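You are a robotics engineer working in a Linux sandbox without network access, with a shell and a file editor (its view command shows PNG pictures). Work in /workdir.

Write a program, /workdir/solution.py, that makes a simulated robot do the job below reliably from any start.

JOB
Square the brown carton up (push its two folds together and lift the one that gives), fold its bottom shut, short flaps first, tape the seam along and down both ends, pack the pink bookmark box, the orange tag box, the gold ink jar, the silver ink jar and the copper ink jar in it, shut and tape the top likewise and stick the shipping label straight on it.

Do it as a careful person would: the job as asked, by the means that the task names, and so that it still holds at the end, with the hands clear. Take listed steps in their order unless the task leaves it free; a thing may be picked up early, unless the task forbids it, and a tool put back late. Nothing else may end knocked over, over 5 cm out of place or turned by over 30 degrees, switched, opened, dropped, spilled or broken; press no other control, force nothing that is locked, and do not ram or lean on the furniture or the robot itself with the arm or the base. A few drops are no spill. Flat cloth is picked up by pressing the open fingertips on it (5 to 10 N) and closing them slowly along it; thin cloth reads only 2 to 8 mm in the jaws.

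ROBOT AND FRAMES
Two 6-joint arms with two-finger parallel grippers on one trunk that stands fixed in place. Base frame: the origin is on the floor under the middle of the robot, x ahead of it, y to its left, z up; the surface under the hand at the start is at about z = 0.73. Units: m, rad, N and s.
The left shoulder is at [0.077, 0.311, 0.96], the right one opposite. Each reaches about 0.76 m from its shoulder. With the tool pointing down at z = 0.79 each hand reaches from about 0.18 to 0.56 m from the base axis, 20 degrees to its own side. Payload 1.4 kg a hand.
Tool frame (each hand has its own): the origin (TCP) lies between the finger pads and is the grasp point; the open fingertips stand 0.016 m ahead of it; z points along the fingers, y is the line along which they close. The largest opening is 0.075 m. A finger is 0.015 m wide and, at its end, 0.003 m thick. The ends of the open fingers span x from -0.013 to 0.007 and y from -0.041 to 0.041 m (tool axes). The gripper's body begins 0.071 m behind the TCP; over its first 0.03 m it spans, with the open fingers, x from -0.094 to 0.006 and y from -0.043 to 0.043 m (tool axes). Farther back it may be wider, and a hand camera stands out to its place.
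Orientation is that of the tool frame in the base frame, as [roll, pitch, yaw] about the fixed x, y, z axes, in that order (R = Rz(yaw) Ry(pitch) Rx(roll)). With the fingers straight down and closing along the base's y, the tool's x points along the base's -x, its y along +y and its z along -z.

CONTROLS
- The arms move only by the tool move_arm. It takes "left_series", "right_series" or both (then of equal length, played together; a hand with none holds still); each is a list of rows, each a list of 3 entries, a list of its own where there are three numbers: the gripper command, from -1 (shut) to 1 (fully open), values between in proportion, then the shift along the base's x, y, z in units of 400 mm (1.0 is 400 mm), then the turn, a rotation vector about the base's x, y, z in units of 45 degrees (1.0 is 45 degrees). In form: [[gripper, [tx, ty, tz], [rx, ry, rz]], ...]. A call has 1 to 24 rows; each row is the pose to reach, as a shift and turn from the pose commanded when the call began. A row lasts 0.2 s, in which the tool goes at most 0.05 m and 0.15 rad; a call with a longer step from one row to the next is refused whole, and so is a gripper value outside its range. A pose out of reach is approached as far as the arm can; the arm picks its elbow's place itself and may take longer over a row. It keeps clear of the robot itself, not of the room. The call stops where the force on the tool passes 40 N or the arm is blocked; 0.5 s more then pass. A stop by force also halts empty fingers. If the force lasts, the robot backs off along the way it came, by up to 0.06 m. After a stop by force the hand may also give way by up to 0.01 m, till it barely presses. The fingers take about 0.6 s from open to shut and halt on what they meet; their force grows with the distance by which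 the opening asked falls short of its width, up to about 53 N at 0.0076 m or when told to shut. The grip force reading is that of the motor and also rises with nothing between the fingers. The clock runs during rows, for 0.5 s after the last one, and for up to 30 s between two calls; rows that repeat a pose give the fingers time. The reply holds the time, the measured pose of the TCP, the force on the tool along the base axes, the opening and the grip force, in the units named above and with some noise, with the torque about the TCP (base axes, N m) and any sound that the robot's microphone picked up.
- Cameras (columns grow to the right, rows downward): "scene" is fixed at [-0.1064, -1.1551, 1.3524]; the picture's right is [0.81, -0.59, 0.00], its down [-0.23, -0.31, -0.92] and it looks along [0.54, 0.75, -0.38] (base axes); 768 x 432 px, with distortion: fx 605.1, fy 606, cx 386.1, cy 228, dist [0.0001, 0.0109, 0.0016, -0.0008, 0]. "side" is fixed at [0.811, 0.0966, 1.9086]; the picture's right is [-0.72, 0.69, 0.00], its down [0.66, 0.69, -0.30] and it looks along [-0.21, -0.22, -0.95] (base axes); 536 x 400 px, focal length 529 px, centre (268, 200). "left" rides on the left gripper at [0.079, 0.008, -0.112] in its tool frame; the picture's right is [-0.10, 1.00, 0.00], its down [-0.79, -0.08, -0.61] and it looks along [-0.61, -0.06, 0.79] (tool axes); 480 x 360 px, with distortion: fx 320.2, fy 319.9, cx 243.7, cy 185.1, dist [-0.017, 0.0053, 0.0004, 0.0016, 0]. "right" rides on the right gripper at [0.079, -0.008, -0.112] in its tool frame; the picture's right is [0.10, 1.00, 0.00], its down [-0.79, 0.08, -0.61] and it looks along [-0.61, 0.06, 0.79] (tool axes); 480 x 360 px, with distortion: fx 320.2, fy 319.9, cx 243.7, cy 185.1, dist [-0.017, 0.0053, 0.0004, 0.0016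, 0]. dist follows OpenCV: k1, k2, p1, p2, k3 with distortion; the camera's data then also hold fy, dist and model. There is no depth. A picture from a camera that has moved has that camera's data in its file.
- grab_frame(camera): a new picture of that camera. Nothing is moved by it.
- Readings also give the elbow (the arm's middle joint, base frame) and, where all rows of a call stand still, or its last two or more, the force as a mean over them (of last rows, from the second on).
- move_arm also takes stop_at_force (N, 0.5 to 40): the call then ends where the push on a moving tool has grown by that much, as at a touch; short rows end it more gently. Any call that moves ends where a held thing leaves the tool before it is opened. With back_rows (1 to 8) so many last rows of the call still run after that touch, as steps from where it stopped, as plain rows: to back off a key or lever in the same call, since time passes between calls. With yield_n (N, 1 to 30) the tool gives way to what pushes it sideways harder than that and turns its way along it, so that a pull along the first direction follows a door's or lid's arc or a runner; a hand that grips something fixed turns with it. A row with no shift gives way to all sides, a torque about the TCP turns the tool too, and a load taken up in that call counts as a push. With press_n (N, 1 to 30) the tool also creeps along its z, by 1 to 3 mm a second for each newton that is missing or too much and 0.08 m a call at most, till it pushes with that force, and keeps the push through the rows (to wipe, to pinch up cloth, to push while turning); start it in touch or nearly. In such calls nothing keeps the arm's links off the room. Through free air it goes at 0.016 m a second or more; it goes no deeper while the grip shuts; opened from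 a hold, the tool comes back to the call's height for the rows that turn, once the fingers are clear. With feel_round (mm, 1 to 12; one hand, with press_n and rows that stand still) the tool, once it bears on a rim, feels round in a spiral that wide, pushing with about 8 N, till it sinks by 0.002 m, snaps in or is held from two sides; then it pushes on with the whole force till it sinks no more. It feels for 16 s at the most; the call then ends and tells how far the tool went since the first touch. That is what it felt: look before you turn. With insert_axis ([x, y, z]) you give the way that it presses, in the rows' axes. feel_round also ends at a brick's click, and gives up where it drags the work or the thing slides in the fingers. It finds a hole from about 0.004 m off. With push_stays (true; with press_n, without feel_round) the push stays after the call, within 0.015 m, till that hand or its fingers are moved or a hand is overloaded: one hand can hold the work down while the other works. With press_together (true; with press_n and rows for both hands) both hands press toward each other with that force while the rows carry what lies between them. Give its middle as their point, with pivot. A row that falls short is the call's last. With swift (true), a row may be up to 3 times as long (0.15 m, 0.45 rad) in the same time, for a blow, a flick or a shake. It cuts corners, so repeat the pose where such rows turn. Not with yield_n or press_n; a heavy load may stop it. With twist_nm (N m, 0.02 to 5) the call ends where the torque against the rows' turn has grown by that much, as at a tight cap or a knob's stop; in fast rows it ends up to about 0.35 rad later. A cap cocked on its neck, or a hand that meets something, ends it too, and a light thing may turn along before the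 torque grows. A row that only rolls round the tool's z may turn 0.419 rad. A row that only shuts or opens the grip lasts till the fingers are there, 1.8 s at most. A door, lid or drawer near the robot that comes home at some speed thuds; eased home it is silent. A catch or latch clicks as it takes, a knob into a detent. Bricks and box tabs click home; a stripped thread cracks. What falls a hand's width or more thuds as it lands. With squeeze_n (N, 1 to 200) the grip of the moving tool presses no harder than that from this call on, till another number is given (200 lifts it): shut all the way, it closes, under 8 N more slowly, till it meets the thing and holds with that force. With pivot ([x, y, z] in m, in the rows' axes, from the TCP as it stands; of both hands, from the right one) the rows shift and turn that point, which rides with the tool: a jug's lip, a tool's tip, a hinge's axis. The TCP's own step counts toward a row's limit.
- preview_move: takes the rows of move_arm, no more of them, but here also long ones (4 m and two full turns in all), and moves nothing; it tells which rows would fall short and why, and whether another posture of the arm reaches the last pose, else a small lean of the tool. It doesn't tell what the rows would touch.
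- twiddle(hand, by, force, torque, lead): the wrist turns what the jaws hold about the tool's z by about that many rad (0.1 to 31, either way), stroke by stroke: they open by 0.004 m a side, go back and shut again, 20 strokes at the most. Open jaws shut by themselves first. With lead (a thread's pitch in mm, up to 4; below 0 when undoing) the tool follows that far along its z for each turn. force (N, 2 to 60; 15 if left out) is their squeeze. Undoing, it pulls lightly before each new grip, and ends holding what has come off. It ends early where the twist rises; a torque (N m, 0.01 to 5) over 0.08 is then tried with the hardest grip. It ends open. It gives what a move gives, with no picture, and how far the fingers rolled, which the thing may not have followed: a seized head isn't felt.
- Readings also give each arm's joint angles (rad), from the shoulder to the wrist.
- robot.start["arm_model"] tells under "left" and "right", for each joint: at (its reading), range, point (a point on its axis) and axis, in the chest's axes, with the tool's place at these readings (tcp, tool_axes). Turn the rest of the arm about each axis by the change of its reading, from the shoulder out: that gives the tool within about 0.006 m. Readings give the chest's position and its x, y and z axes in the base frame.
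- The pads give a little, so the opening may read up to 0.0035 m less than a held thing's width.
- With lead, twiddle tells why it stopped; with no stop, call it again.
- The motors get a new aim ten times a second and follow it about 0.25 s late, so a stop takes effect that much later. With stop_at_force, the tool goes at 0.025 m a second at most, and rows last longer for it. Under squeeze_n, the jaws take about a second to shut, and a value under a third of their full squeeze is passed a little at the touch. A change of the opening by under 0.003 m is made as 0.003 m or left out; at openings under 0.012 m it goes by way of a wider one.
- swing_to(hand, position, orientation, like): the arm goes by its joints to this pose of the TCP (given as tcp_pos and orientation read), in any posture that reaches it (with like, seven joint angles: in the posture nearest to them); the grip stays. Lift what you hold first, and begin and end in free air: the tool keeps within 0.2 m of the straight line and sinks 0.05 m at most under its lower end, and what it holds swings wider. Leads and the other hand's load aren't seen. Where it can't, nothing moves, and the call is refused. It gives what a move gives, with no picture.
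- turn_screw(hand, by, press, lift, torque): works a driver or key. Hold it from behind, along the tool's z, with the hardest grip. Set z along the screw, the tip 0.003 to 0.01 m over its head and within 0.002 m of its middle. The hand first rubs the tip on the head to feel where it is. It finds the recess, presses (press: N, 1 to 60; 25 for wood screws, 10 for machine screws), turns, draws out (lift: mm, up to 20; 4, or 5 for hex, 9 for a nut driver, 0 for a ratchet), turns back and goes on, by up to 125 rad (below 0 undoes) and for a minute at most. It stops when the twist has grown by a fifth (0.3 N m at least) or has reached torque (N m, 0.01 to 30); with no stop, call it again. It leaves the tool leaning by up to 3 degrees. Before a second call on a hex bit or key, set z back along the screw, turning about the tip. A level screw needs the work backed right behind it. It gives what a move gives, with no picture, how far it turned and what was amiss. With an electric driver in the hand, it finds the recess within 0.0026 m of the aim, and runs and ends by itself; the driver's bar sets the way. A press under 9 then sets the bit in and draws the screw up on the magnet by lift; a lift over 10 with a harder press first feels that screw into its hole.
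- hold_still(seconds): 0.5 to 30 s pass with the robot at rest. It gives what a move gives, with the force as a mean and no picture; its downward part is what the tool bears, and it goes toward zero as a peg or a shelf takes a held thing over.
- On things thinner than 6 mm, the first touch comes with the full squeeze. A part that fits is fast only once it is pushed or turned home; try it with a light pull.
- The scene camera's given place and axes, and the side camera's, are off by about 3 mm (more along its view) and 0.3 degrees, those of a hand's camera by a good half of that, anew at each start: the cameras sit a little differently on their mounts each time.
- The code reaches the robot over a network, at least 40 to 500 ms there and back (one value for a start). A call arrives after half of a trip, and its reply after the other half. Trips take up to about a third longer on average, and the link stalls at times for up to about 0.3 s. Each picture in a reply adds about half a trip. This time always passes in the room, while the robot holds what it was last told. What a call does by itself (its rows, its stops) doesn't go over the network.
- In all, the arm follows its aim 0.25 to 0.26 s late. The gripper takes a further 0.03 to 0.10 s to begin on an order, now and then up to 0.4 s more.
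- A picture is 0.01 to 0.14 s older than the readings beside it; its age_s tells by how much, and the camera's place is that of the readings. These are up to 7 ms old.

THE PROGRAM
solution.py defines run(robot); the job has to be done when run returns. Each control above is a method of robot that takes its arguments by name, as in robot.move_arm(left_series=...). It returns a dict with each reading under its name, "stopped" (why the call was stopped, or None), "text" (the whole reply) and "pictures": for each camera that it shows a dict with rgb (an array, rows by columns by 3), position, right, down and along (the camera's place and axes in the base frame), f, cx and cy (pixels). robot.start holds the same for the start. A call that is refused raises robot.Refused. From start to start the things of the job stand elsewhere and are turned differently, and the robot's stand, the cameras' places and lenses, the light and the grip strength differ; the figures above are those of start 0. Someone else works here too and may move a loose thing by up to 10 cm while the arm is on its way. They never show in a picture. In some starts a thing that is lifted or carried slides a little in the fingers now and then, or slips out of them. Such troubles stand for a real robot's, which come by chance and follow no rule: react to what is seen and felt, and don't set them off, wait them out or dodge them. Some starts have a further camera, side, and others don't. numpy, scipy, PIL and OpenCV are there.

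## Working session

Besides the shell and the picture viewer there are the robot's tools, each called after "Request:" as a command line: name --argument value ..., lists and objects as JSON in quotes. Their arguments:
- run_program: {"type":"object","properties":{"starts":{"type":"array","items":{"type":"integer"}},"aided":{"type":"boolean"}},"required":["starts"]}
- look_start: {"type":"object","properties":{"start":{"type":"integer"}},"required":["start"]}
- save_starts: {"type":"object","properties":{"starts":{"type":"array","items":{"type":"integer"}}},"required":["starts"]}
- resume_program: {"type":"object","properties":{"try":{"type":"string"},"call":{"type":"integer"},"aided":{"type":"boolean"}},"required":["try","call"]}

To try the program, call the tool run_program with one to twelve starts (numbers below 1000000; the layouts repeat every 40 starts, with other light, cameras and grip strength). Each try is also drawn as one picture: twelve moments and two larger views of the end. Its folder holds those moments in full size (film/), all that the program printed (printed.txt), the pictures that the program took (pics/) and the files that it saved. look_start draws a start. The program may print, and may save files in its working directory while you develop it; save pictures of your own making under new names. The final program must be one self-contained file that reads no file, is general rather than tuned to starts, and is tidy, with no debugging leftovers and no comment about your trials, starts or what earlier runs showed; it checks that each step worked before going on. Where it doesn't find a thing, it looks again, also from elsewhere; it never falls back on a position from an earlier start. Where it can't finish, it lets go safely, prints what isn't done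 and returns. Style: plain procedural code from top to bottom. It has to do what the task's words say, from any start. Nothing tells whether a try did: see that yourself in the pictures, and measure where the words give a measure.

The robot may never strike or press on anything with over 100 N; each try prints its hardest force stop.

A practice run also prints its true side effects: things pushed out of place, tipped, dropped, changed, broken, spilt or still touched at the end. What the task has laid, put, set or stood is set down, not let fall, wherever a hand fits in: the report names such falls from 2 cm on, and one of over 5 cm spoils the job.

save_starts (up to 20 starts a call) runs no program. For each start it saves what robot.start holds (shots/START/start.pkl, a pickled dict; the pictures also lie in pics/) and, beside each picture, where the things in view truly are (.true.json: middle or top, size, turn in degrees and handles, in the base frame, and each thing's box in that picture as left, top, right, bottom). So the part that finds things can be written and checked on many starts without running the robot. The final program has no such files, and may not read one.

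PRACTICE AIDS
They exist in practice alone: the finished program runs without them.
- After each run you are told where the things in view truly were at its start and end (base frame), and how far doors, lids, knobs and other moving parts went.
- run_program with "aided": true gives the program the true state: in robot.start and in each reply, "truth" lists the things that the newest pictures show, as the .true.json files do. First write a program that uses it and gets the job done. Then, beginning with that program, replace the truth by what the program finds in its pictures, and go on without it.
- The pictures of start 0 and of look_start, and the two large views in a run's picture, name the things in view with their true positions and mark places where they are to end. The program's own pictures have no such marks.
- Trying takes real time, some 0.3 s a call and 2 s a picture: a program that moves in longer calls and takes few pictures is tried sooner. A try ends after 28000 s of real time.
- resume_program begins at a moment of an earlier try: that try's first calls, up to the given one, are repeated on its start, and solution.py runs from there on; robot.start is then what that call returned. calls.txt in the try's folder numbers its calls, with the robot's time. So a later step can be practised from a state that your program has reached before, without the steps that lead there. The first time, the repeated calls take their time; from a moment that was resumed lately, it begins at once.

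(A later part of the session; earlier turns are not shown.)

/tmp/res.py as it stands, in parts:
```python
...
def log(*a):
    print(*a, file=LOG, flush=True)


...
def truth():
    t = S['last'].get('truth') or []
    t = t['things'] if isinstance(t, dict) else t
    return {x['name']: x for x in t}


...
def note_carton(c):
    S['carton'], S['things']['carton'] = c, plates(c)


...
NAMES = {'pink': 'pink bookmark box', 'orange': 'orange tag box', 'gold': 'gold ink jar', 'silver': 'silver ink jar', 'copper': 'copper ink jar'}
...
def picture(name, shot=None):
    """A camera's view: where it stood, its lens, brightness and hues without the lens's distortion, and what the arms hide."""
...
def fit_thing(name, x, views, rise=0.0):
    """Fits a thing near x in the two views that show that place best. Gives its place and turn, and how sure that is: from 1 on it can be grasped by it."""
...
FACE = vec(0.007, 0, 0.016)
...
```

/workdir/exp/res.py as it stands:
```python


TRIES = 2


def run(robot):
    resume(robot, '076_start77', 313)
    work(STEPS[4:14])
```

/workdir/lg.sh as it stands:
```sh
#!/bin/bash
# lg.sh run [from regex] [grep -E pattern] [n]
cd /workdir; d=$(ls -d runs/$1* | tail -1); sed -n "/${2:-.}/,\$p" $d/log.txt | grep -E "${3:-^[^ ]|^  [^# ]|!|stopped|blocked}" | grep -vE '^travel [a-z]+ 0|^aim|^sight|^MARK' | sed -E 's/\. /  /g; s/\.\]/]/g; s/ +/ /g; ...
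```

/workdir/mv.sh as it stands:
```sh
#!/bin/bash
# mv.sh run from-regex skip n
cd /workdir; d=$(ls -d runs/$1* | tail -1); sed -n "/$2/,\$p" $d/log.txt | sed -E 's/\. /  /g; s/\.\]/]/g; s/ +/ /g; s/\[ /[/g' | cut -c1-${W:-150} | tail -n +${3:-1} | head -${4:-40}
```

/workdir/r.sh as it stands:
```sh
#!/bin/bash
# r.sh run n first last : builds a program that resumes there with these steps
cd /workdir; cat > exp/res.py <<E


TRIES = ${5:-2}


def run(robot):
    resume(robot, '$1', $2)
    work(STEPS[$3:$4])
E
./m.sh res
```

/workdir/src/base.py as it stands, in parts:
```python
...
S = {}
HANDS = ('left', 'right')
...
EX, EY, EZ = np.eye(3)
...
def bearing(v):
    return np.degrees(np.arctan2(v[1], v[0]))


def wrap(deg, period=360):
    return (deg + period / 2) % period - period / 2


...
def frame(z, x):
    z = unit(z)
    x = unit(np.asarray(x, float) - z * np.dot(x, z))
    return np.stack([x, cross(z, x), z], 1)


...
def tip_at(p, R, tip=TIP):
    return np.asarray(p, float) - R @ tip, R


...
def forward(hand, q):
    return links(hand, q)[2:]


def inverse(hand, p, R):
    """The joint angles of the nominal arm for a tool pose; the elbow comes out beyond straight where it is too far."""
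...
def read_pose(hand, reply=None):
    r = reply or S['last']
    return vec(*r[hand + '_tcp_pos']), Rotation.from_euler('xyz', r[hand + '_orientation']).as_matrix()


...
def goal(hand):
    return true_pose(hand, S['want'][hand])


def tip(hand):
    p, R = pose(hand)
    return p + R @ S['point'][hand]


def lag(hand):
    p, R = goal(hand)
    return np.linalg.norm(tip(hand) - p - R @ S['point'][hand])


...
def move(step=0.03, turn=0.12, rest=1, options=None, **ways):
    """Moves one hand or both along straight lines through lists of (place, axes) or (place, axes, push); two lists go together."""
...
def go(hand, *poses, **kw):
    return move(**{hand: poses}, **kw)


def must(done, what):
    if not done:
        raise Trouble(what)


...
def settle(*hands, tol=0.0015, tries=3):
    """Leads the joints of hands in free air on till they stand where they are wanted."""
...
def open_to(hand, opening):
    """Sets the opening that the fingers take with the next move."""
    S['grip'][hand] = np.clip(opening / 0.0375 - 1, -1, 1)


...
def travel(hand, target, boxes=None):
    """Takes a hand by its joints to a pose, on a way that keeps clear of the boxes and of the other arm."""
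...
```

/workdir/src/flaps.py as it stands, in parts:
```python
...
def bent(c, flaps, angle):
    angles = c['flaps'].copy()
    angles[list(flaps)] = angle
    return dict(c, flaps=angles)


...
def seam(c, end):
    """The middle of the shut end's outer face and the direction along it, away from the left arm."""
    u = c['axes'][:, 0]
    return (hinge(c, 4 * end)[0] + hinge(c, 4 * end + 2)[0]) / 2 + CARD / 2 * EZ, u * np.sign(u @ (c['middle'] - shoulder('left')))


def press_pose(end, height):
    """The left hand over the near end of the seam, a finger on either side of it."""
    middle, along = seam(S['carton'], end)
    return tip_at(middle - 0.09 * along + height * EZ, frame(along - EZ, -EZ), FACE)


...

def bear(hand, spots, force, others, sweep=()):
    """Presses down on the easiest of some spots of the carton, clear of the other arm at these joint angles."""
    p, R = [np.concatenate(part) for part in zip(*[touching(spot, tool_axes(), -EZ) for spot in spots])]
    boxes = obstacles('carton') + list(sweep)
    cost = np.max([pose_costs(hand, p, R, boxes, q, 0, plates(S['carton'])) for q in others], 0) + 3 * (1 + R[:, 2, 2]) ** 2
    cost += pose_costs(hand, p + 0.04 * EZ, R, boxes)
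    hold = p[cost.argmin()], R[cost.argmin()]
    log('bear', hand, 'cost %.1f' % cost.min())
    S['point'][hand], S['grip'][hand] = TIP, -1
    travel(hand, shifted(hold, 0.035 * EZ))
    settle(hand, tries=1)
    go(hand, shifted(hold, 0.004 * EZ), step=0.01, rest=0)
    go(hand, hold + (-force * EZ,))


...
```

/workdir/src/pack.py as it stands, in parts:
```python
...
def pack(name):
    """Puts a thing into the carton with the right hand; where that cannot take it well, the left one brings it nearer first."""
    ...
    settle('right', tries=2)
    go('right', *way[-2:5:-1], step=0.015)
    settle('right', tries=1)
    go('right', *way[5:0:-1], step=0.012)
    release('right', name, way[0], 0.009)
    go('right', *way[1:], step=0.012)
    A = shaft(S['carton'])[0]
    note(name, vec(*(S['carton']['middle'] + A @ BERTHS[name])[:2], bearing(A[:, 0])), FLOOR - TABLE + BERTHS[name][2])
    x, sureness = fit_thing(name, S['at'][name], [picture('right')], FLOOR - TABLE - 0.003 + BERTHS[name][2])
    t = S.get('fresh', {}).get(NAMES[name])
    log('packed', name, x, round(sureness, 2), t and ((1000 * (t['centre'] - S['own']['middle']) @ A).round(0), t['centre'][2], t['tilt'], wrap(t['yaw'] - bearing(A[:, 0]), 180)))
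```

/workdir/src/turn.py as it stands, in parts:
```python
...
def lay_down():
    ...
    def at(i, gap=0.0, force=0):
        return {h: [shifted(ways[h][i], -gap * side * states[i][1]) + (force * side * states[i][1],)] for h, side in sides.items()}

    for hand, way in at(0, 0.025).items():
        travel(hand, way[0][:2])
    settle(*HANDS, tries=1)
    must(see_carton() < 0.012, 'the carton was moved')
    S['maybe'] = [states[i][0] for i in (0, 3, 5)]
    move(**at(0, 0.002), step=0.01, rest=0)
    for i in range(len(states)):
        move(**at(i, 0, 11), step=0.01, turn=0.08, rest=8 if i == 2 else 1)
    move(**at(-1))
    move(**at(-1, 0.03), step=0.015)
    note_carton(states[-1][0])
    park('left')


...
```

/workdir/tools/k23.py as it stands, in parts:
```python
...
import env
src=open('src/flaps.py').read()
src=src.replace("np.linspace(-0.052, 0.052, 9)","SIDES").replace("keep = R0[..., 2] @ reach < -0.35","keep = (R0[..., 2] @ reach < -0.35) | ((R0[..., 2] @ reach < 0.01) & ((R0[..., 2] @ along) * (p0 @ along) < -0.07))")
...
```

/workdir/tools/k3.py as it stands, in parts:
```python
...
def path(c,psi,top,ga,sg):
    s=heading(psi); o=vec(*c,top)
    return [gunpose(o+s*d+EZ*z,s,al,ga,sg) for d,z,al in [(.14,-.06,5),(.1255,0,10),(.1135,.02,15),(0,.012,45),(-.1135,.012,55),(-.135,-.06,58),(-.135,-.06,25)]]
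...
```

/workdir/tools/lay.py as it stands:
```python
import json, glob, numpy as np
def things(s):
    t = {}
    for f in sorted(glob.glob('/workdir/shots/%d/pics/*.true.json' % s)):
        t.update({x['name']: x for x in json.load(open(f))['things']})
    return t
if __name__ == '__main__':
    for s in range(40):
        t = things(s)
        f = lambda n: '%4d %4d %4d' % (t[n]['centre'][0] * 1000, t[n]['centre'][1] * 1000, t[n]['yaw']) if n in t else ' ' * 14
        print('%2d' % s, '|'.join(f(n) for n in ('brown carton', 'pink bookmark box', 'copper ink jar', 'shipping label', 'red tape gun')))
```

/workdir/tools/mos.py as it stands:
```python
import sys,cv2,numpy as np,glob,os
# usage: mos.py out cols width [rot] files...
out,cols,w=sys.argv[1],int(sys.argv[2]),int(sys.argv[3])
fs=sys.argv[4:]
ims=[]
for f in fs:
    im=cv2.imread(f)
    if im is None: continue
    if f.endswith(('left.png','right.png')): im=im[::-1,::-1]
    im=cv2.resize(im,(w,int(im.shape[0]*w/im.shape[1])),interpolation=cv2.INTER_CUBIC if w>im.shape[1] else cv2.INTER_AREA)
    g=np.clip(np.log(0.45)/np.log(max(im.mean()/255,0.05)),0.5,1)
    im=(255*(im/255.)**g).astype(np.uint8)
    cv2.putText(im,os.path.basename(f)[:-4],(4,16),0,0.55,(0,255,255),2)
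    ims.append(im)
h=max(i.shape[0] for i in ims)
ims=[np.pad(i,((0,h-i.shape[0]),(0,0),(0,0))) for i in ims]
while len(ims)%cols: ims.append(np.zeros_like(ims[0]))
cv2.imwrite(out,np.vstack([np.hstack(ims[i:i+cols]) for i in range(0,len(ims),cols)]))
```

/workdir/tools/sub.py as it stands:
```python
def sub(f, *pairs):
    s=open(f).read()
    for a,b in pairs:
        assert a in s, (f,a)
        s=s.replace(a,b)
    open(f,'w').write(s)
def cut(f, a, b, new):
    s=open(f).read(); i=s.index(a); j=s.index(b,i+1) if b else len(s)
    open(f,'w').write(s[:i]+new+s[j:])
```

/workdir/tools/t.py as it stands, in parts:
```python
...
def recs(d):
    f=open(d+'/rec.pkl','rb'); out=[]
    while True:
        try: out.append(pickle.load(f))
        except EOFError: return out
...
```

```bash
cd /workdir && W=180 ./lg.sh 077 . '^[^ ]|^  [^# ]|!|stopped|blocked' 120 | grep -v "rip$" ; grep MARK runs/077*/log.txt | tr '\n' ' '
```

```text
resumed 076_start77 313 601.2
STEP turning the carton over 313 601.2
 see #314 0 ['sc'] found 0.84 [461 -192 857] yaw -43 open 90 [90 90 90 90 2 1 2 4] ERR [-8 0 1] rot [0 -0 -0] open 0 flaps [90 90 90 92 1 0 0 1]
clasp left cost 4.6
clasp right cost 8.6
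 see #319 0 ['sc', 'le'] found 0.82 [460 -195 857] yaw -46 open 90 [90 90 90 90 2 1 4 3] ERR [-9 -2 1] rot [0 -0 -4] open 0 flaps [90 90 90 91 1 0 0 1]
 #322 l [352 -136 855] e [3 8 -20] F [-1 1 -0] w0.0/0 stopped in row 5 (left hand): the arm was blocked; the commanded pose 
 #322 r [515 -302 870] e [-4 3 -5] F [2 -1 -1] w0.0/32 stopped in row 5 (left hand): the arm was blocked; the commanded pose 
 see #331 0 ['sc', 'ri'] found 0.81 [449 -226 808] yaw -53 open 90 [90 90 90 90 1 0 -0 0] ERR [-1 6 -0] rot [-0 0 -0] open 0 flaps [90 90 90 91 1 0 0 1]
round cost 2.0 [2]
 see #342 0 ['sc', 'ri'] found 0.89 [443 -201 783] yaw 176 open 90 [90 90 90 90 3 0 0 3] ERR [-5 5 0] rot [0 -0 0] open 0 flaps [90 90 90 91 1 1 0 1]
round cost 0.0 [0]
 see #351 0 ['sc'] found 0.83 [446 -193 783] yaw 137 open 90 [90 90 90 90 4 1 -0 3] ERR [-5 4 1] rot [-0 -0 -0] open 0 flaps [90 90 90 91 1 1 0 1]
STEP packing the pink bookmark box 352 687.1
 see #353 0 ['sc'] found 0.83 [446 -197 783] yaw 135 open 90 [90 90 90 90 5 2 -1 7] ERR [-5 0 1] rot [-0 -0 -3] open 0 flaps [90 90 90 91 1 1 0 1]
relay pink cost 180.8 [0.55 -0.06 -15 ]
pack pink cost 10.6 5.8
 fit pink [0.3821 0.1103 89.8239] found 0.84 doubt 2.3 [('right', 587)] ERR -3 5 -0
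 fit pink [0.4841 -0.1847 -42.8937] found 0.68 doubt 3.0 [('right', 0)] ERR -4 3 0
packed pink [0.4841 -0.1847 -42.8937] 0.99 (array([20., 33., -33]), 0.749, 0, 1.8466202348004117)
STEP packing the orange tag box 371 727.5
 see #373 0 ['sc', 'ri'] found 0.80 [450 -195 783] yaw 136 open 91 [90 90 90 90 5 2 -0 8] ERR [-1 2 0] rot [0 0 -2] open 1 flaps [90 90 90 90 1 1 0 1]
relay orange cost 0.3 [0.41 0.06 0 ]
 fit orange [0.4621 0.1079 89.3733] found 0.85 doubt 1.8 [('left', 1393)] ERR -8 3 -1
pack orange cost 0.3 8.4
 fit orange [0.4145 0.0576 0.2413] found 0.81 doubt 2.4 [('right', 647)] ERR -1 2 0
 fit orange [0.4672 -0.2484 -44.3418] found 0.00 doubt 20.0 [('right', 0)] ERR 1 2 1
packed orange [0.4672 -0.2484 -44.3418] 0.0 (array([48., -27., -29]), 0.753, 4, -0.6581798747525909)
STEP packing the gold ink jar 409 805.5
 see #410 0 ['sc'] found 0.88 [457 -203 783] yaw 134 open 91 [90 90 90 90 7 2 -2 7] ERR [-6 -1 0] rot [0 0 -2] open 1 flaps [90 90 90 90 1 1 0 -1]
relay gold cost 0.0 [0.33 -0.02 0 ]
 fit gold [0.5401 0.171 0 ] found 0.67 doubt 1.9 [('left', 1067)] ERR -9 2 0
pack gold cost 0.0 0.2
 fit gold [0.3321 -0.0231 0 ] found 0.82 doubt 1.9 [('right', 460)] ERR -10 -2 0
 fit gold [0.5345 -0.2363 -46.285 ] found 0.00 doubt 20.0 [('right', 0)] ERR -4 6 0
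packed gold [0.5345 -0.2363 -46.285 ] 0.0 (array([82., 27., -1]), 0.781, 0, 69.28499377810536)
STEP packing the silver ink jar 446 879.1
 see #447 0 ['sc'] found 0.88 [456 -204 783] yaw 134 open 91 [90 90 90 90 7 3 -3 4] ERR [-6 -2 0] rot [0 0 -2] open 1 flaps [90 90 90 90 1 1 0 -1]
relay silver cost 0.0 [0.33 -0.02 0 ]
 fit silver [0.5359 0.108 -0 ] found 0.42 doubt 2.5 [('left', 1039)] ERR -13 3 0
pack silver cost 0.0 2.3
 fit silver [0.3366 -0.021 0 ] found 0.53 doubt 2.5 [('right', 1054)] ERR -9 0 0
 fit silver [0.5059 -0.2076 -45.7718] found 0.65 doubt 2.4 [('right', 349)] ERR -4 3 0
packed silver [0.5059 -0.2076 -45.7718] 2.17 (array([40., 28., -1]), 0.781, 0, -81.22822689245217)
STEP packing the copper ink jar 482 950.4
 see #484 0 ['sc', 'ri'] found 0.86 [461 -199 783] yaw 135 open 91 [90 90 90 90 5 1 -10 4] ERR [-2 2 1] rot [-0 0 -1] open 2 flaps [90 90 90 90 1 1 0 -1]
pack copper cost 0.0 0.2
 fit copper [0.5459 0.0434 -0 ] found 0.58 doubt 2.4 [('right', 581)] ERR -2 2 0
 fit copper [0.4887 -0.2646 -45.2531] found 0.00 doubt 20.0 [('right', 0)] ERR -5 -1 0
packed copper [0.4887 -0.2646 -45.2531] 0.0 (array([66., -22., 7]), 0.789, 0, 68.25306188470458)
STEP shutting and taping the top 504 989.7
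 see #505 0 ['sc'] found 0.90 [458 -203 783] yaw 135 open 91 [90 90 90 90 6 2 -7 4] ERR [-5 -1 0] rot [0 0 -1] open 2 flaps [90 90 90 90 1 1 0 -1]
tuck 5 cost 6.3 [0 0 0 0 0 0 2 6 2 1 1 1 2 0]
 see #526 0 ['sc'] found 0.92 [457 -203 783] yaw 133 open 90 [90 90 90 90 5 62 -1 6] ERR [-4 4 0] rot [0 -0 0] open 0 flaps [90 90 90 90 1 65 2 -1]
crease 5 cost 0.0 [0 0 0 0 0 0 0]
 see #539 0 ['sc', 'ri'] found 0.91 [458 -204 783] yaw 132 open 90 [90 90 90 90 4 88 -0 6] ERR [-5 4 0] rot [-0 -0 0] open 0 flaps [90 90 90 90 1 92 1 -1]
tuck 7 cost 0.5 [0 0 0 0 0 0 0 0 0 0 0 0 0 0]
 see #552 0 ['sc'] found 0.89 [459 -202 783] yaw 132 open 90 [90 90 90 90 3 88 1 98] ERR [-4 5 0] rot [0 0 0] open 0 flaps [90 90 90 90 1 92 1 93]
tuck 4 cost 0.1 [0 0 0 0 0 0 0 0 0 0 0 0 0]
 see #576 0 ['sc', 'ri'] found 0.92 [458 -208 783] yaw 132 open 90 [90 90 90 90 86 90 -2 90] ERR [-4 2 0] rot [0 0 -0] open 0 flaps [90 90 90 90 82 92 -1 89]
bear right cost 0.0
 see #583 0 ['sc'] found 0.93 [456 -207 783] yaw 133 open 90 [90 90 90 90 90 90 -2 90] ERR [-5 2 0] rot [0 0 0] open 0 flaps [90 90 90 90 90 92 -1 90]
tuck 6 cost 0.0 [0 0 0 0 0 0 0 0 0 0 0 0 0]
 see #606 0 ['sc'] found 0.92 [457 -204 783] yaw 133 open 90 [90 90 90 90 90 90 46 90] ERR [-5 4 0] rot [0 0 0] open 0 flaps [90 90 90 90 90 92 45 90]
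pressed [-46 49 -64]
 see #616 0 ['sc', 'ri'] found 0.75 [459 -206 783] yaw 132 open 90 [90 90 90 90 90 90 90 90] ERR [-5 2 0] rot [0 0 -0] open 0 flaps [90 90 90 90 58 91 52 88]
 fit gun [0.449 -0.5691 43.1856] found 0.86 doubt 1.7 [('right', 1155)] ERR -4 3 -1
bear left cost 0.8
 ! heard: snap
heard rip, snap, ripsnap
 see #671 0 ['sc'] found 0.00 [458 -206 783] yaw 132 open 90 [90 90 90 90 88 90 88 90] ERR [-28 -155 -6] rot [-3 -2 69] open 0 flaps [90 90 90 90 58 91 50 88]
 see #672 1 ['sc', 'si'] found 0.35 [495 -95 783] yaw 152 open 90 [90 90 90 90 84 90 88 90] ERR [9 -45 -6] rot [-3 -2 89] open 0 flaps [90 90 90 90 58 90 50 88]
 see #676 2 ['sc', 'si', 'ri'] found 0.41 [495 -95 783] yaw 154 open 90 [90 90 90 90 88 90 92 90] ERR [9 -44 -6] rot [-2 -2 91] open 0 flaps [90 90 90 90 53 90 50 87]
 see #679 3 ['sc', 'si', 'ri', 'ri'] found 0.40 [496 -94 783] yaw 152 open 90 [90 90 90 90 88 90 92 90] ERR [10 -43 -6] rot [-3 -2 90] open 0 flaps [90 90 90 90 53 90 50 87]
TROUBLE 681 the carton is not as it should be
STEP shutting and taping the top 687 1320.1
 see #688 0 ['sc'] found 0.50 [498 -82 783] yaw 151 open 90 [90 90 90 90 48 84 92 88] ERR [11 -31 -6] rot [-2 -2 89] open 0 flaps [90 90 90 90 53 90 50 87]
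 see #689 1 ['sc', 'si'] found 0.41 [495 -92 783] yaw 152 open 90 [90 90 90 90 92 64 92 92] ERR [9 -41 -6] rot [-2 -2 89] open 0 flaps [90 90 90 90 53 90 50 87]
 see #692 2 ['sc', 'si', 'ri'] found 0.42 [495 -94 783] yaw 152 open 90 [90 90 90 90 88 64 88 112] ERR [9 -43 -6] rot [-2 -2 89] open 0 flaps [90 90 90 90 53 90 50 87]
 see #695 3 ['sc', 'si', 'ri', 'ri'] found 0.42 [495 -94 783] yaw 152 open 90 [90 90 90 90 88 64 92 112] ERR [9 -43 -6] rot [-3 -2 89] open 0 flaps [90 90 90 90 53 90 50 87]
TROUBLE 697 the carton is not as it should be
MARK turning the carton over 352 MARK packing the pink bookmark box 371 MARK packing the orange tag box 409 MARK packing the gold ink jar 446 MARK packing the silver ink jar 482 MARK packing the copper ink jar 504 MARK creased 540 MARK first 584 MARK shut 617 MARK steady 649 
```

View /workdir/runs/077_start77/film.png

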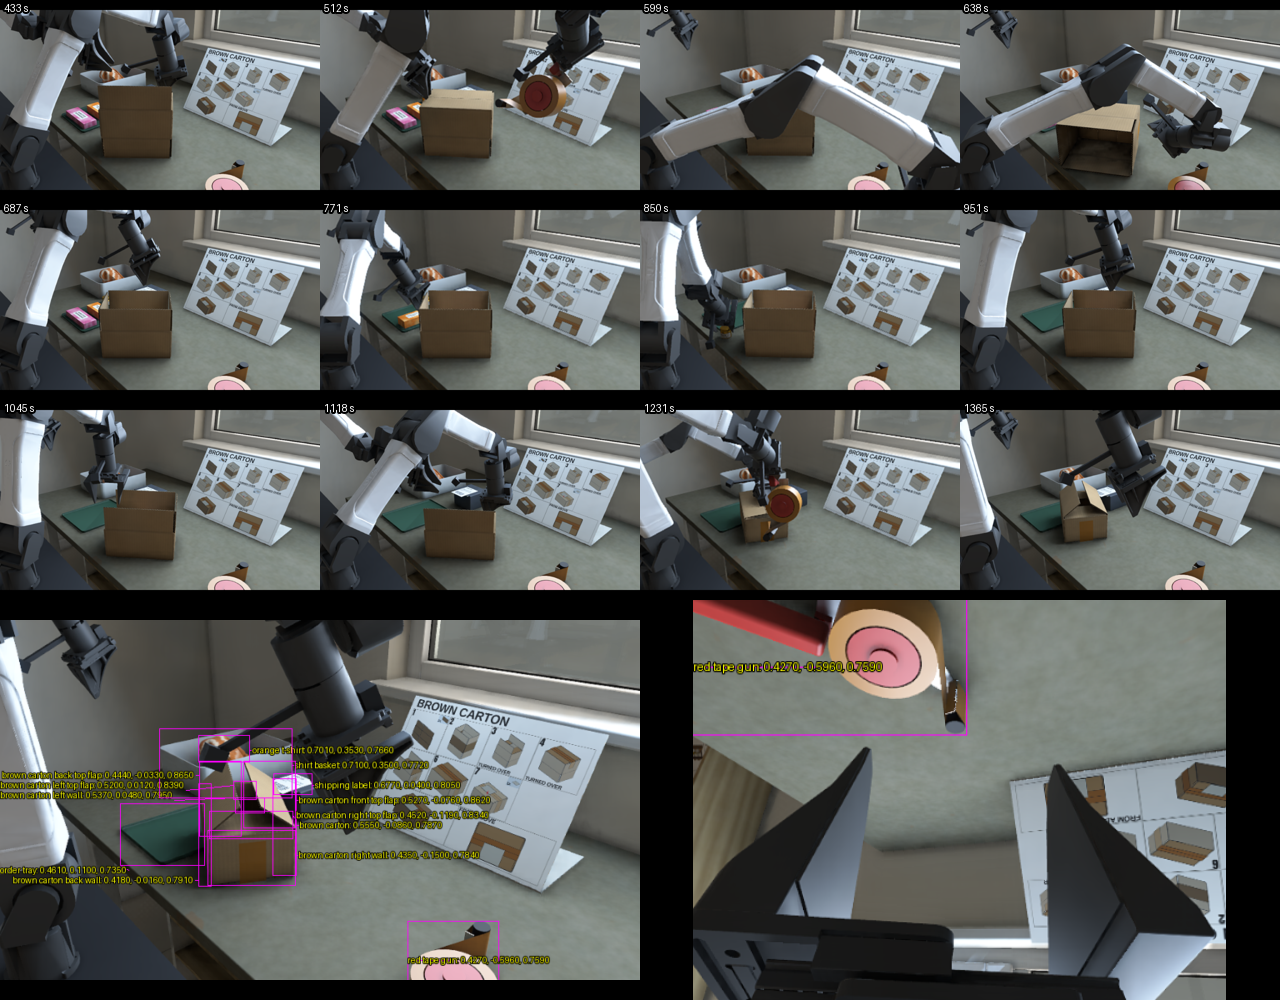

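```bash
cd /workdir && ./mv.sh 077 'see #606' 1 12;  ./mv.sh 076 'see #244' 1 50 | grep -v '!' 
```

```text
 see #606 0 ['sc'] found 0.92 [457 -204 783] yaw 133 open 90 [90 90 90 90 90 90 46 90] ERR [-5 4 0] rot [0 0 0] open 0 flaps [90 90 90 90 90 92 45 90]
travel left 0.003 [0.041 0.027]
 #607 l [400 -139 912] e [1 2 -2] F [-3 4 -1] w75.0/0 
 #608 l [400 -141 914] e [1 0 -0] F [-3 4 -0] w75.0/0 
 #609 l [393 -135 877] e [-3 3 -3] F [1 0 2] w75.0/0 
 #610 l [378 -129 845] e [-18 9 -25] F [-1 -1 5] w70.0/1 
 #611 l [367 -117 818] e [-29 21 -39] F [-2 -0 6] w55.1/0 
 #612 l [351 -89 774] e [-46 49 -72] F [-1 1 2] w39.8/0 
 #613 l [351 -90 772] e [-46 49 -64] F [-1 0 4] w29.8/0 
pressed [-46 49 -64]
 #614 r [540 -245 864] e [5 0 -3] F [1 -0 -1] w0.0/19 
 see #616 0 ['sc', 'ri'] found 0.75 [459 -206 783] yaw 132 open 90 [90 90 90 90 90 90 90 90] ERR [-5 2 0] rot [0 0 -0] open 0 flaps [90 90 90 90 58 91
 see #244 0 ['sc'] found 0.82 [456 -191 857] yaw -46 open 90 [90 90 44 90 2 0 2 4] ERR [-5 4 1] rot [0 -0 -0] open 0 flaps [90 90 45 92 1 0 1 1]
travel left 0.003 [0.015 0.027]
 #245 l [391 -129 985] e [-6 0 -4] F [1 0 0] w75.0/0 
 #246 l [397 -128 987] e [1 1 -2] F [-2 3 -2] w75.0/0 
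 #247 l [397 -131 992] e [0 -2 3] F [-1 4 -1] w75.0/0 
 #248 l [390 -124 951] e [-4 2 -5] F [0 -0 2] w75.0/0 
 #249 l [378 -120 921] e [-15 6 -24] F [-2 -1 4] w70.0/1 
 #250 l [377 -118 905] e [-16 8 -27] F [0 0 6] w55.1/0 
 #251 l [377 -118 903] e [-16 8 -17] F [-1 1 13] w40.1/3 
 #252 l [377 -120 902] e [-16 7 -8] F [-2 2 18] w30.4/1 
pressed [-16 7 -8]
 #253 r [526 -231 937] e [-1 -0 -6] F [-4 0 -2] w0.0/19 
 see #255 0 ['sc', 'ri'] found 0.85 [454 -191 857] yaw -46 open 90 [90 90 90 90 2 2 2 3] ERR [-7 4 1] rot [0 -0 1] open 0 flaps [90 90 90 92 1 0 1 1]
MARK shut 256
travel right 0.003 [0.024 0.016]
 #257 r [405 -637 793] e [-7 1 -5] F [-1 3 1] w50.0/0 
 #258 r [415 -638 797] e [4 -0 -1] F [-1 2 -1] w50.0/0 
 fit gun [0.4521 -0.5611 45.2661] found 0.91 doubt 1.7 [('right', 1181)] ERR -2 3 0
 #260 r [420 -636 761] e [6 -1 3] F [-0 -0 1] w50.0/0 
 #261 r [421 -638 749] e [7 -2 6] F [-0 -1 1] w50.0/0 
 #262 r [414 -634 744] e [0 2 1] F [-3 6 1] w50.0/0 
 #263 r [413 -633 744] e [-1 3 1] F [-3 6 1] w21.9/59 
 #264 r [413 -630 775] e [-1 5 -8] F [0 1 -6] w21.8/60 
travel right 0.002 [0.013 0.043]
 #265 r [484 -365 935] e [-89 -51 20] F [1 -1 -3] w21.8/59 
 #266 r [574 -311 916] e [2 4 1] F [0 0 -3] w21.8/60 
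 #267 r [564 -306 859] e [2 -2 4] F [-0 0 -2] w21.8/59 
 #268 r [565 -305 860] e [3 -1 5] F [1 -0 -3] w21.8/59 
 #269 r [549 -287 850] e [3 1 -5] F [5 -3 -2] w21.8/59 
 #270 r [544 -284 848] e [2 -2 -7] F [8 -6 -3] w21.8/60 
 off 0 level 0 sunk -3 miss [3 1 -7] F [10 2 -3]
 #271 r [541 -284 864] e [0 -2 -9] F [4 -4 -8] w21.8/59 
 off 18 level 0 sunk -1 miss [1 -1 -9] F [6 0 -8]
 #272 r [542 -284 879] e [1 -2 -10] F [1 -2 -8] w21.8/59 
 off 34 level 0 sunk -2 miss [2 -1 -10] F [2 -1 -8]
 #273 r [547 -284 892] e [6 -2 -4] F [7 -6 -2] w21.8/58 
 off 41 level 0 sunk -6 miss [6 3 -4] F [9 1 -2]
 #274 r [546 -285 893] e [5 -3 -8] F [2 -1 -7] w21.8/59 
 off 46 level 0 sunk -5 miss [5 2 -8] F [2 0 -7]
 #275 r [543 -285 903] e [2 -3 -2] F [-2 0 -6] w21.8/59 
 off 50 level 0 sunk -3 miss [3 -0 -2] F [-1 -2 -6]
 #276 r [539 -281 908] e [-3 2 -2] F [-3 1 -6] w21.8/59 
 off 54 level 0 sunk 3 miss [-3 -1 -2] F [-3 -2 -6]
 #277 r [518 -266 913] e [-23 16 -1] F [-5 1 -5] w21.8/59 
 off 59 level 0 sunk 28 miss [-28 -6 -1] F [-4 -3 -5]
 #278 r [517 -262 911] e [-16 11 -1] F [4 -2 4] w21.8/59 
 off 0 level 0 sunk 1 miss [-19 -4 -1] F [4 1 4]
 #279 r [517 -262 911] e [-14 8 -2] F [2 -2 8] w21.8/59 
```

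```bash
cd /workdir && ./mv.sh 077 'see #319' 2 20; cat > /tmp/a.py <<'E'
import sys; sys.path.insert(0,'/workdir/tools')
from env import *
for r in recs('/workdir/runs/077_start77'):
    if r[0]=='move' and 320<=r[1]<=328:
        print(r[1],[((forward(h,r[3]['aim'][h])[0]-read_pose(h,r[2])[0])*1000).round(0) for h in HANDS],[np.degrees(r[3]['aim'][h]-inverse(h,*read_pose(h,r[2]))).round(0) for h in HANDS], read_pose('left',r[2])[1][:,2].round(2), read_pose('right',r[2])[1][:,2].round(2))
        if r[2]['stopped']: print(r[2]['stopped'])
E
python3 /tmp/a.py
```

```text
 #320 l [347 -143 840] e [0 -1 5] F [-2 2 1] w0.0/0 
 #320 r [518 -307 830] e [-2 -1 -6] F [3 -3 -2] w0.0/31 
 #321 l [351 -142 838] e [3 2 3] F [-9 10 2] w0.0/0 
 #321 r [517 -301 829] e [-2 3 -7] F [8 -9 0] w0.0/31 
 #322 l [352 -136 855] e [3 8 -20] F [-1 1 -0] w0.0/0 stopped in row 5 (left hand): the arm was blocked; the commanded pose 
 #322 r [515 -302 870] e [-4 3 -5] F [2 -1 -1] w0.0/32 stopped in row 5 (left hand): the arm was blocked; the commanded pose 
 #323 l [354 -137 880] e [5 8 -14] F [-6 8 -4] w0.0/0 
 #323 r [515 -300 890] e [-4 4 -3] F [8 -7 -2] w0.0/31 
 #324 l [355 -141 882] e [1 6 -13] F [-8 9 -1] w0.0/0 
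 #324 r [506 -314 897] e [-4 7 2] F [3 -4 0] w0.0/31 
 #325 l [359 -146 883] e [-2 5 -12] F [-7 10 0] w0.0/0 
 #325 r [495 -331 900] e [-4 8 5] F [2 -3 0] w0.0/31 
 #326 l [360 -147 849] e [-0 3 -2] F [-9 11 2] w0.0/0 
 #326 r [495 -334 855] e [-4 4 4] F [7 -8 4] w0.0/32 
 #327 l [357 -148 846] e [-3 2 -5] F [-3 4 1] w0.0/0 
 #327 r [496 -338 851] e [-3 0 0] F [-1 3 1] w0.0/31 
 #328 l [340 -125 846] e [-2 2 -5] F [2 -3 -2] w0.0/0 
 #328 r [516 -361 854] e [-1 2 3] F [-4 4 0] w0.0/31 
travel left 0.003 [0.024 0.068]
 #329 l [387 360 996] e [2 3 6] F [-0 0 -1] w0.0/0 
320 [array([  2.,   0., -10.]), array([ 4.,  3., 12.])] [array([ 1.,  1., -1.,  1., -1.,  1.]), array([ 0., -1., -0., -0.,  1.,  0.])] [ 0.47 -0.85 -0.25] [ 0.34  0.81 -0.49]
321 [array([ 29., -11.,  40.]), array([-22.,  29.,   9.])] [array([ 1.,  0., -3., -6.,  2.,  1.]), array([ 2., -1.,  2.,  7.,  2., -2.])] [ 0.47 -0.84 -0.25] [ 0.33  0.81 -0.48]
322 [array([17., -5., 62.]), array([-14.,  27.,  17.])] [array([ 0., -3., -1., -7.,  3.,  2.]), array([ 3., -2.,  1.,  7.,  1., -2.])] [ 0.54 -0.83 -0.15] [ 0.31  0.82 -0.47]
stopped in row 5 (left hand): the arm was blocked; the commanded pose is now the measured one
323 [array([ 12., -13.,  56.]), array([-17.,  23.,  10.])] [array([ 0., -2., -3., -4.,  1.,  1.]), array([ 2., -1.,  1.,  7., -1., -3.])] [ 0.54 -0.83 -0.13] [ 0.32  0.82 -0.48]
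324 [array([ 17., -13.,  47.]), array([-18.,  18.,  -8.])] [array([ 1., -1., -4., -4.,  0.,  1.]), array([ 1.,  1.,  0.,  7., -1., -2.])] [ 0.53 -0.84 -0.13] [ 0.32  0.82 -0.48]
325 [array([ 15., -15.,  40.]), array([-17.,  18.,  -9.])] [array([ 1.,  0., -4., -5., -0.,  1.]), array([ 2.,  2.,  1.,  6., -2., -2.])] [ 0.52 -0.84 -0.13] [ 0.32  0.82 -0.48]
326 [array([ 19., -21.,  45.]), array([-24.,  24., -19.])] [array([ 1.,  1., -4., -6.,  0., -0.]), array([ 2.,  2.,  2.,  5., -1., -2.])] [ 0.47 -0.84 -0.27] [ 0.33  0.81 -0.48]
327 [array([ 4., -4., -2.]), array([ -2.,  -2., -14.])] [array([ 0.,  1., -1.,  0., -1., -0.]), array([-0.,  1.,  0., -1., -1., -0.])] [ 0.46 -0.84 -0.28] [ 0.34  0.81 -0.49]
328 [array([-0.,  0., 11.]), array([-1., -5., -9.])] [array([-0., -1.,  1., -1.,  1., -0.]), array([-1.,  1., -1., -0., -1., -0.])] [ 0.47 -0.84 -0.27] [ 0.33  0.81 -0.49]
```

```bash
cd /workdir && python3 - <<'E'
exec(open('tools/sub.py').read())
sub('src/turn.py',("move(**at(i, 0, 11), step","move(**at(i, 0, 9), step"))
cut('src/flaps.py',"def press_pose","def bear",'''def press_pose(end, height, back=0.075):
    """The left hand over the near end of the seam, a finger on either side of it."""
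    middle, along = seam(S['carton'], end)
    return tip_at(middle - back * along + height * EZ, frame(along - EZ, -EZ), FACE)


def press_flaps(end):
    """The left hand's open fingers, one on each long flap, press both shut and stay there."""
    open_to('left', 0.075)
    travel('left', press_pose(end, 0.075))
    settle('left', tries=2)
    S['point']['left'] = FACE
    for height, opening, force in ((0.045, 0.075, 1), (0.03, 0.07, 4), (0.015, 0.055, 6), (0.005, 0.04, 8), (0, 0.03, 11)):
        open_to('left', opening)
        go('left', press_pose(end, height) + (-force * EZ,), step=0.01)
    log('pressed', (1000 * (tip('left') - goal('left')[0] - goal('left')[1] @ FACE)).round(0))
    must(lag('left') < 0.028, 'the long flaps do not go down')
    note_carton(bent(S['carton'], range(4 * end, 4 * end + 4), 90))


''')
cut('src/pack.py',"    x, sureness = fit_thing(name, S['at'][name], [picture('right')]",None,"""    t = truth().get(NAMES[name])
    log('packed', name, t and ((1000 * (t['centre'] - S['carton']['middle']) @ A).round(0), t['centre'][2], t['tilt'], wrap(t['yaw'] - bearing(A[:, 0]), 180)))
""")
E
./r.sh 077_start77 504 10 14
```

```text
(no output)
```

Request:
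resume_program --try "077_start77" --call 504 --aided true

```text
start 77: the program ran to its end; ended at 1416 s after 232 calls; force stops 0; side effects: none; picture: runs/078_start77/film.png
truly, at the start (base frame, m): brown carton middle [0.46, -0.155, 0.732], turned -90.0 degrees; pink bookmark box middle [0.385, 0.105, 0.746], turned -90.0 degrees; brown carton inside top [0.415, -0.155, 0.808], turned -90.0 degrees; orange tag box middle [0.47, 0.105, 0.75], turned -90.0 degrees; gold ink jar middle [0.548, 0.169, 0.754], turned -90.0 degrees; silver ink jar middle [0.548, 0.105, 0.754], turned -90.0 degrees; copper ink jar middle [0.548, 0.041, 0.754], turned -90.0 degrees; shipping label middle [0.677, 0.04, 0.805], turned -90.0 degrees; brown carton front bottom flap middle [0.371, -0.155, 0.732], turned to 0.0 degrees (shut 90.0, open 0.0); brown carton left bottom flap middle [0.375, -0.12, 0.738], turned to 0.0 degrees (shut 90.0, open 0.0); brown carton back bottom flap middle [0.371, -0.305, 0.741], turned to 0.0 degrees (shut 90.0, open 0.0); brown carton left wall middle [0.46, -0.12, 0.738], turned to 2.0 degrees (shut 90.0, open 0.0); brown carton right bottom flap middle [0.375, -0.34, 0.734], turned to -0.0 degrees (shut 90.0, open 0.0); brown carton back wall middle [0.46, -0.305, 0.741], turned to 178.0 degrees (shut 90.0, open 0.0); brown carton right wall middle [0.46, -0.34, 0.734], turned to 2.0 degrees (shut 90.0, open 0.0); brown carton left top flap middle [0.545, -0.12, 0.738], turned to 0.0 degrees (shut 90.0, open 0.0)
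truly, at the end (base frame, m): brown carton middle [0.52, -0.15, 0.782], turned -47.0 degrees; pink bookmark box middle [0.505, -0.193, 0.749], turned 133.0 degrees; orange tag box middle [0.466, -0.25, 0.753], turned -47.0 degrees; gold ink jar middle [0.539, -0.245, 0.781], turned -159.0 degrees; silver ink jar middle [0.511, -0.212, 0.781], turned -130.0 degrees; copper ink jar middle [0.493, -0.264, 0.789], turned -160.0 degrees; shipping label middle [0.481, -0.186, 0.835], turned -138.0 degrees; brown carton back top flap middle [0.436, -0.229, 0.833], turned to 90.1 degrees (shut 90.0, open 0.0); brown carton back wall middle [0.408, -0.255, 0.782], turned to 90.2 degrees (shut 90.0, open 0.0); brown carton right top flap middle [0.514, -0.256, 0.829], turned to 89.9 degrees (shut 90.0, open 0.0); brown carton right wall middle [0.54, -0.284, 0.782], turned to 89.8 degrees (shut 90.0, open 0.0); red tape gun middle [0.529, -0.552, 0.759], turned 9.0 degrees; brown carton front top flap middle [0.492, -0.176, 0.833], turned to 90.2 degrees (shut 90.0, open 0.0); brown carton left top flap middle [0.414, -0.148, 0.828], turned to 91.6 degrees (shut 90.0, open 0.0); brown carton back bottom flap middle [0.436, -0.229, 0.732], turned to 90.0 degrees (shut 90.0, open 0.0); brown carton right bottom flap middle [0.514, -0.256, 0.735], turned to 89.7 degrees (shut 90.0, open 0.0)
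truly, parts that move: brown carton front bottom flap turns from 90 (shut) to 0 (open) degrees: 0 at the start, 0 to 90.3 on the way, 90 at the end; brown carton left bottom flap turns from 90 (shut) to 0 (open) degrees: 0 at the start, 0 to 0 on the way, 0 at the end; brown carton back bottom flap turns from 90 (shut) to 0 (open) degrees: 0 at the start, 0 to 90.2 on the way, 90 at the end; brown carton left wall turns from 90 (shut) to 0 (open) degrees: 2 at the start, 2 to 89.8 on the way, 89.8 at the end; brown carton right bottom flap turns from 90 (shut) to 0 (open) degrees: -0 at the start, -0 to 91.3 on the way, 89.7 at the end; brown carton back wall turns from 90 (shut) to 0 (open) degrees: 178 at the start, 90.2 to 178 on the way, 90.2 at the end; brown carton right wall turns from 90 (shut) to 0 (open) degrees: 2 at the start, 2 to 89.8 on the way, 89.8 at the end; brown carton left top flap turns from 90 (shut) to 0 (open) degrees: 0 at the start, -4.2 to 172 on the way, 91.6 at the end
The carton is packed, taped and labelled.
```

```bash
cd /workdir && W=260 ./lg.sh 078 . '^[^ ]|^  [^# ]|!|stopped|blocked' 120 | grep -v "rip$" | tail -n +12; d=runs/078_start77; python3 tools/mos.py v/a.png 3 520 $(ls $d/pics/*png | tail -12 | head -11) $d/film/11*
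```

```text
bear right cost 0.0
 see #581 0 ['sc'] found 0.90 [457 -206 783] yaw 133 open 90 [90 90 90 90 90 90 -2 90] ERR [-5 4 0] rot [-0 0 0] open 0 flaps [90 90 90 90 90 92 -1 90]
tuck 6 cost 0.0 [0 0 0 0 0 0 0 0 0 0 0 0 0]
 see #603 0 ['sc'] found 0.88 [457 -204 783] yaw 132 open 90 [90 90 90 90 90 90 46 90] ERR [-5 4 0] rot [0 0 -0] open 0 flaps [90 90 90 90 90 92 44 90]
pressed [-17 1 -8]
 see #614 0 ['sc', 'ri'] found 0.90 [458 -205 783] yaw 132 open 90 [90 90 90 90 90 90 90 90] ERR [-4 3 1] rot [0 -0 -0] open 0 flaps [90 90 90 90 90 92 90 90]
 fit gun [0.4501 -0.5703 43.2395] found 0.86 doubt 1.7 [('right', 1166)] ERR -2 2 -1
bear left cost 0.8
 ! heard: snap
 ! heard: snap
 see #671 0 ['sc'] found 0.91 [456 -206 783] yaw 131 open 90 [90 90 90 90 88 90 88 90] ERR [-7 3 0] rot [0 -0 -1] open 0 flaps [90 90 90 90 90 92 90 90]
STEP sticking the label on 672 1279.8
 see #673 0 ['sc'] found 0.88 [456 -206 783] yaw 131 open 90 [90 90 90 90 90 90 90 90] ERR [-7 3 0] rot [0 -0 -1] open 0 flaps [90 90 90 90 90 92 90 90]
 fit label [0.6742 0.0451 -0.3304] found 0.84 doubt 2.1 [('left', 814)] ERR -3 5 -0
 fit label [0.787 -0.096 -0.5264] found 0.20 doubt 2.9 [('left', 342)] ERR 110 -136 -1
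 fit label [0.6783 0.0594 -25.0106] found 0.16 doubt 2.3 [('left', 789)] ERR 1 19 -25
label cost 0.1 [1 0 0] [0 1 0]
bear right cost 0.0
rub cost 0.0
 see #715 0 ['sc', 'ri'] found 0.88 [458 -197 783] yaw 133 open 90 [90 90 90 90 90 90 90 90] ERR [-6 5 0] rot [0 -0 0] open 0 flaps [90 90 90 90 90 92 90 90]
LABEL {'name': 'shipping label', 'centre': [0.481, -0.186, 0.835], 'size': [0.076, 0.1, 0.0], 'yaw': -138.0, 'tilt': 0, 'foot_top_z': [0.835, 0.836]} [0.464 -0.2024 0.7823] 132.97454621803035
STEP putting the tape gun back 718 1381.5
shift gun cost 0.2 [-0.93 0 -0.37]
 fit gun [0.446 -0.5698 43.2374] found 0.68 doubt 1.9 [('right', 441)] ERR -6 -1 -1
 fit gun [0.5608 -0.542 8.4745] found 0.66 doubt 1.9 [('right', 409)] ERR -6 -1 -1
```

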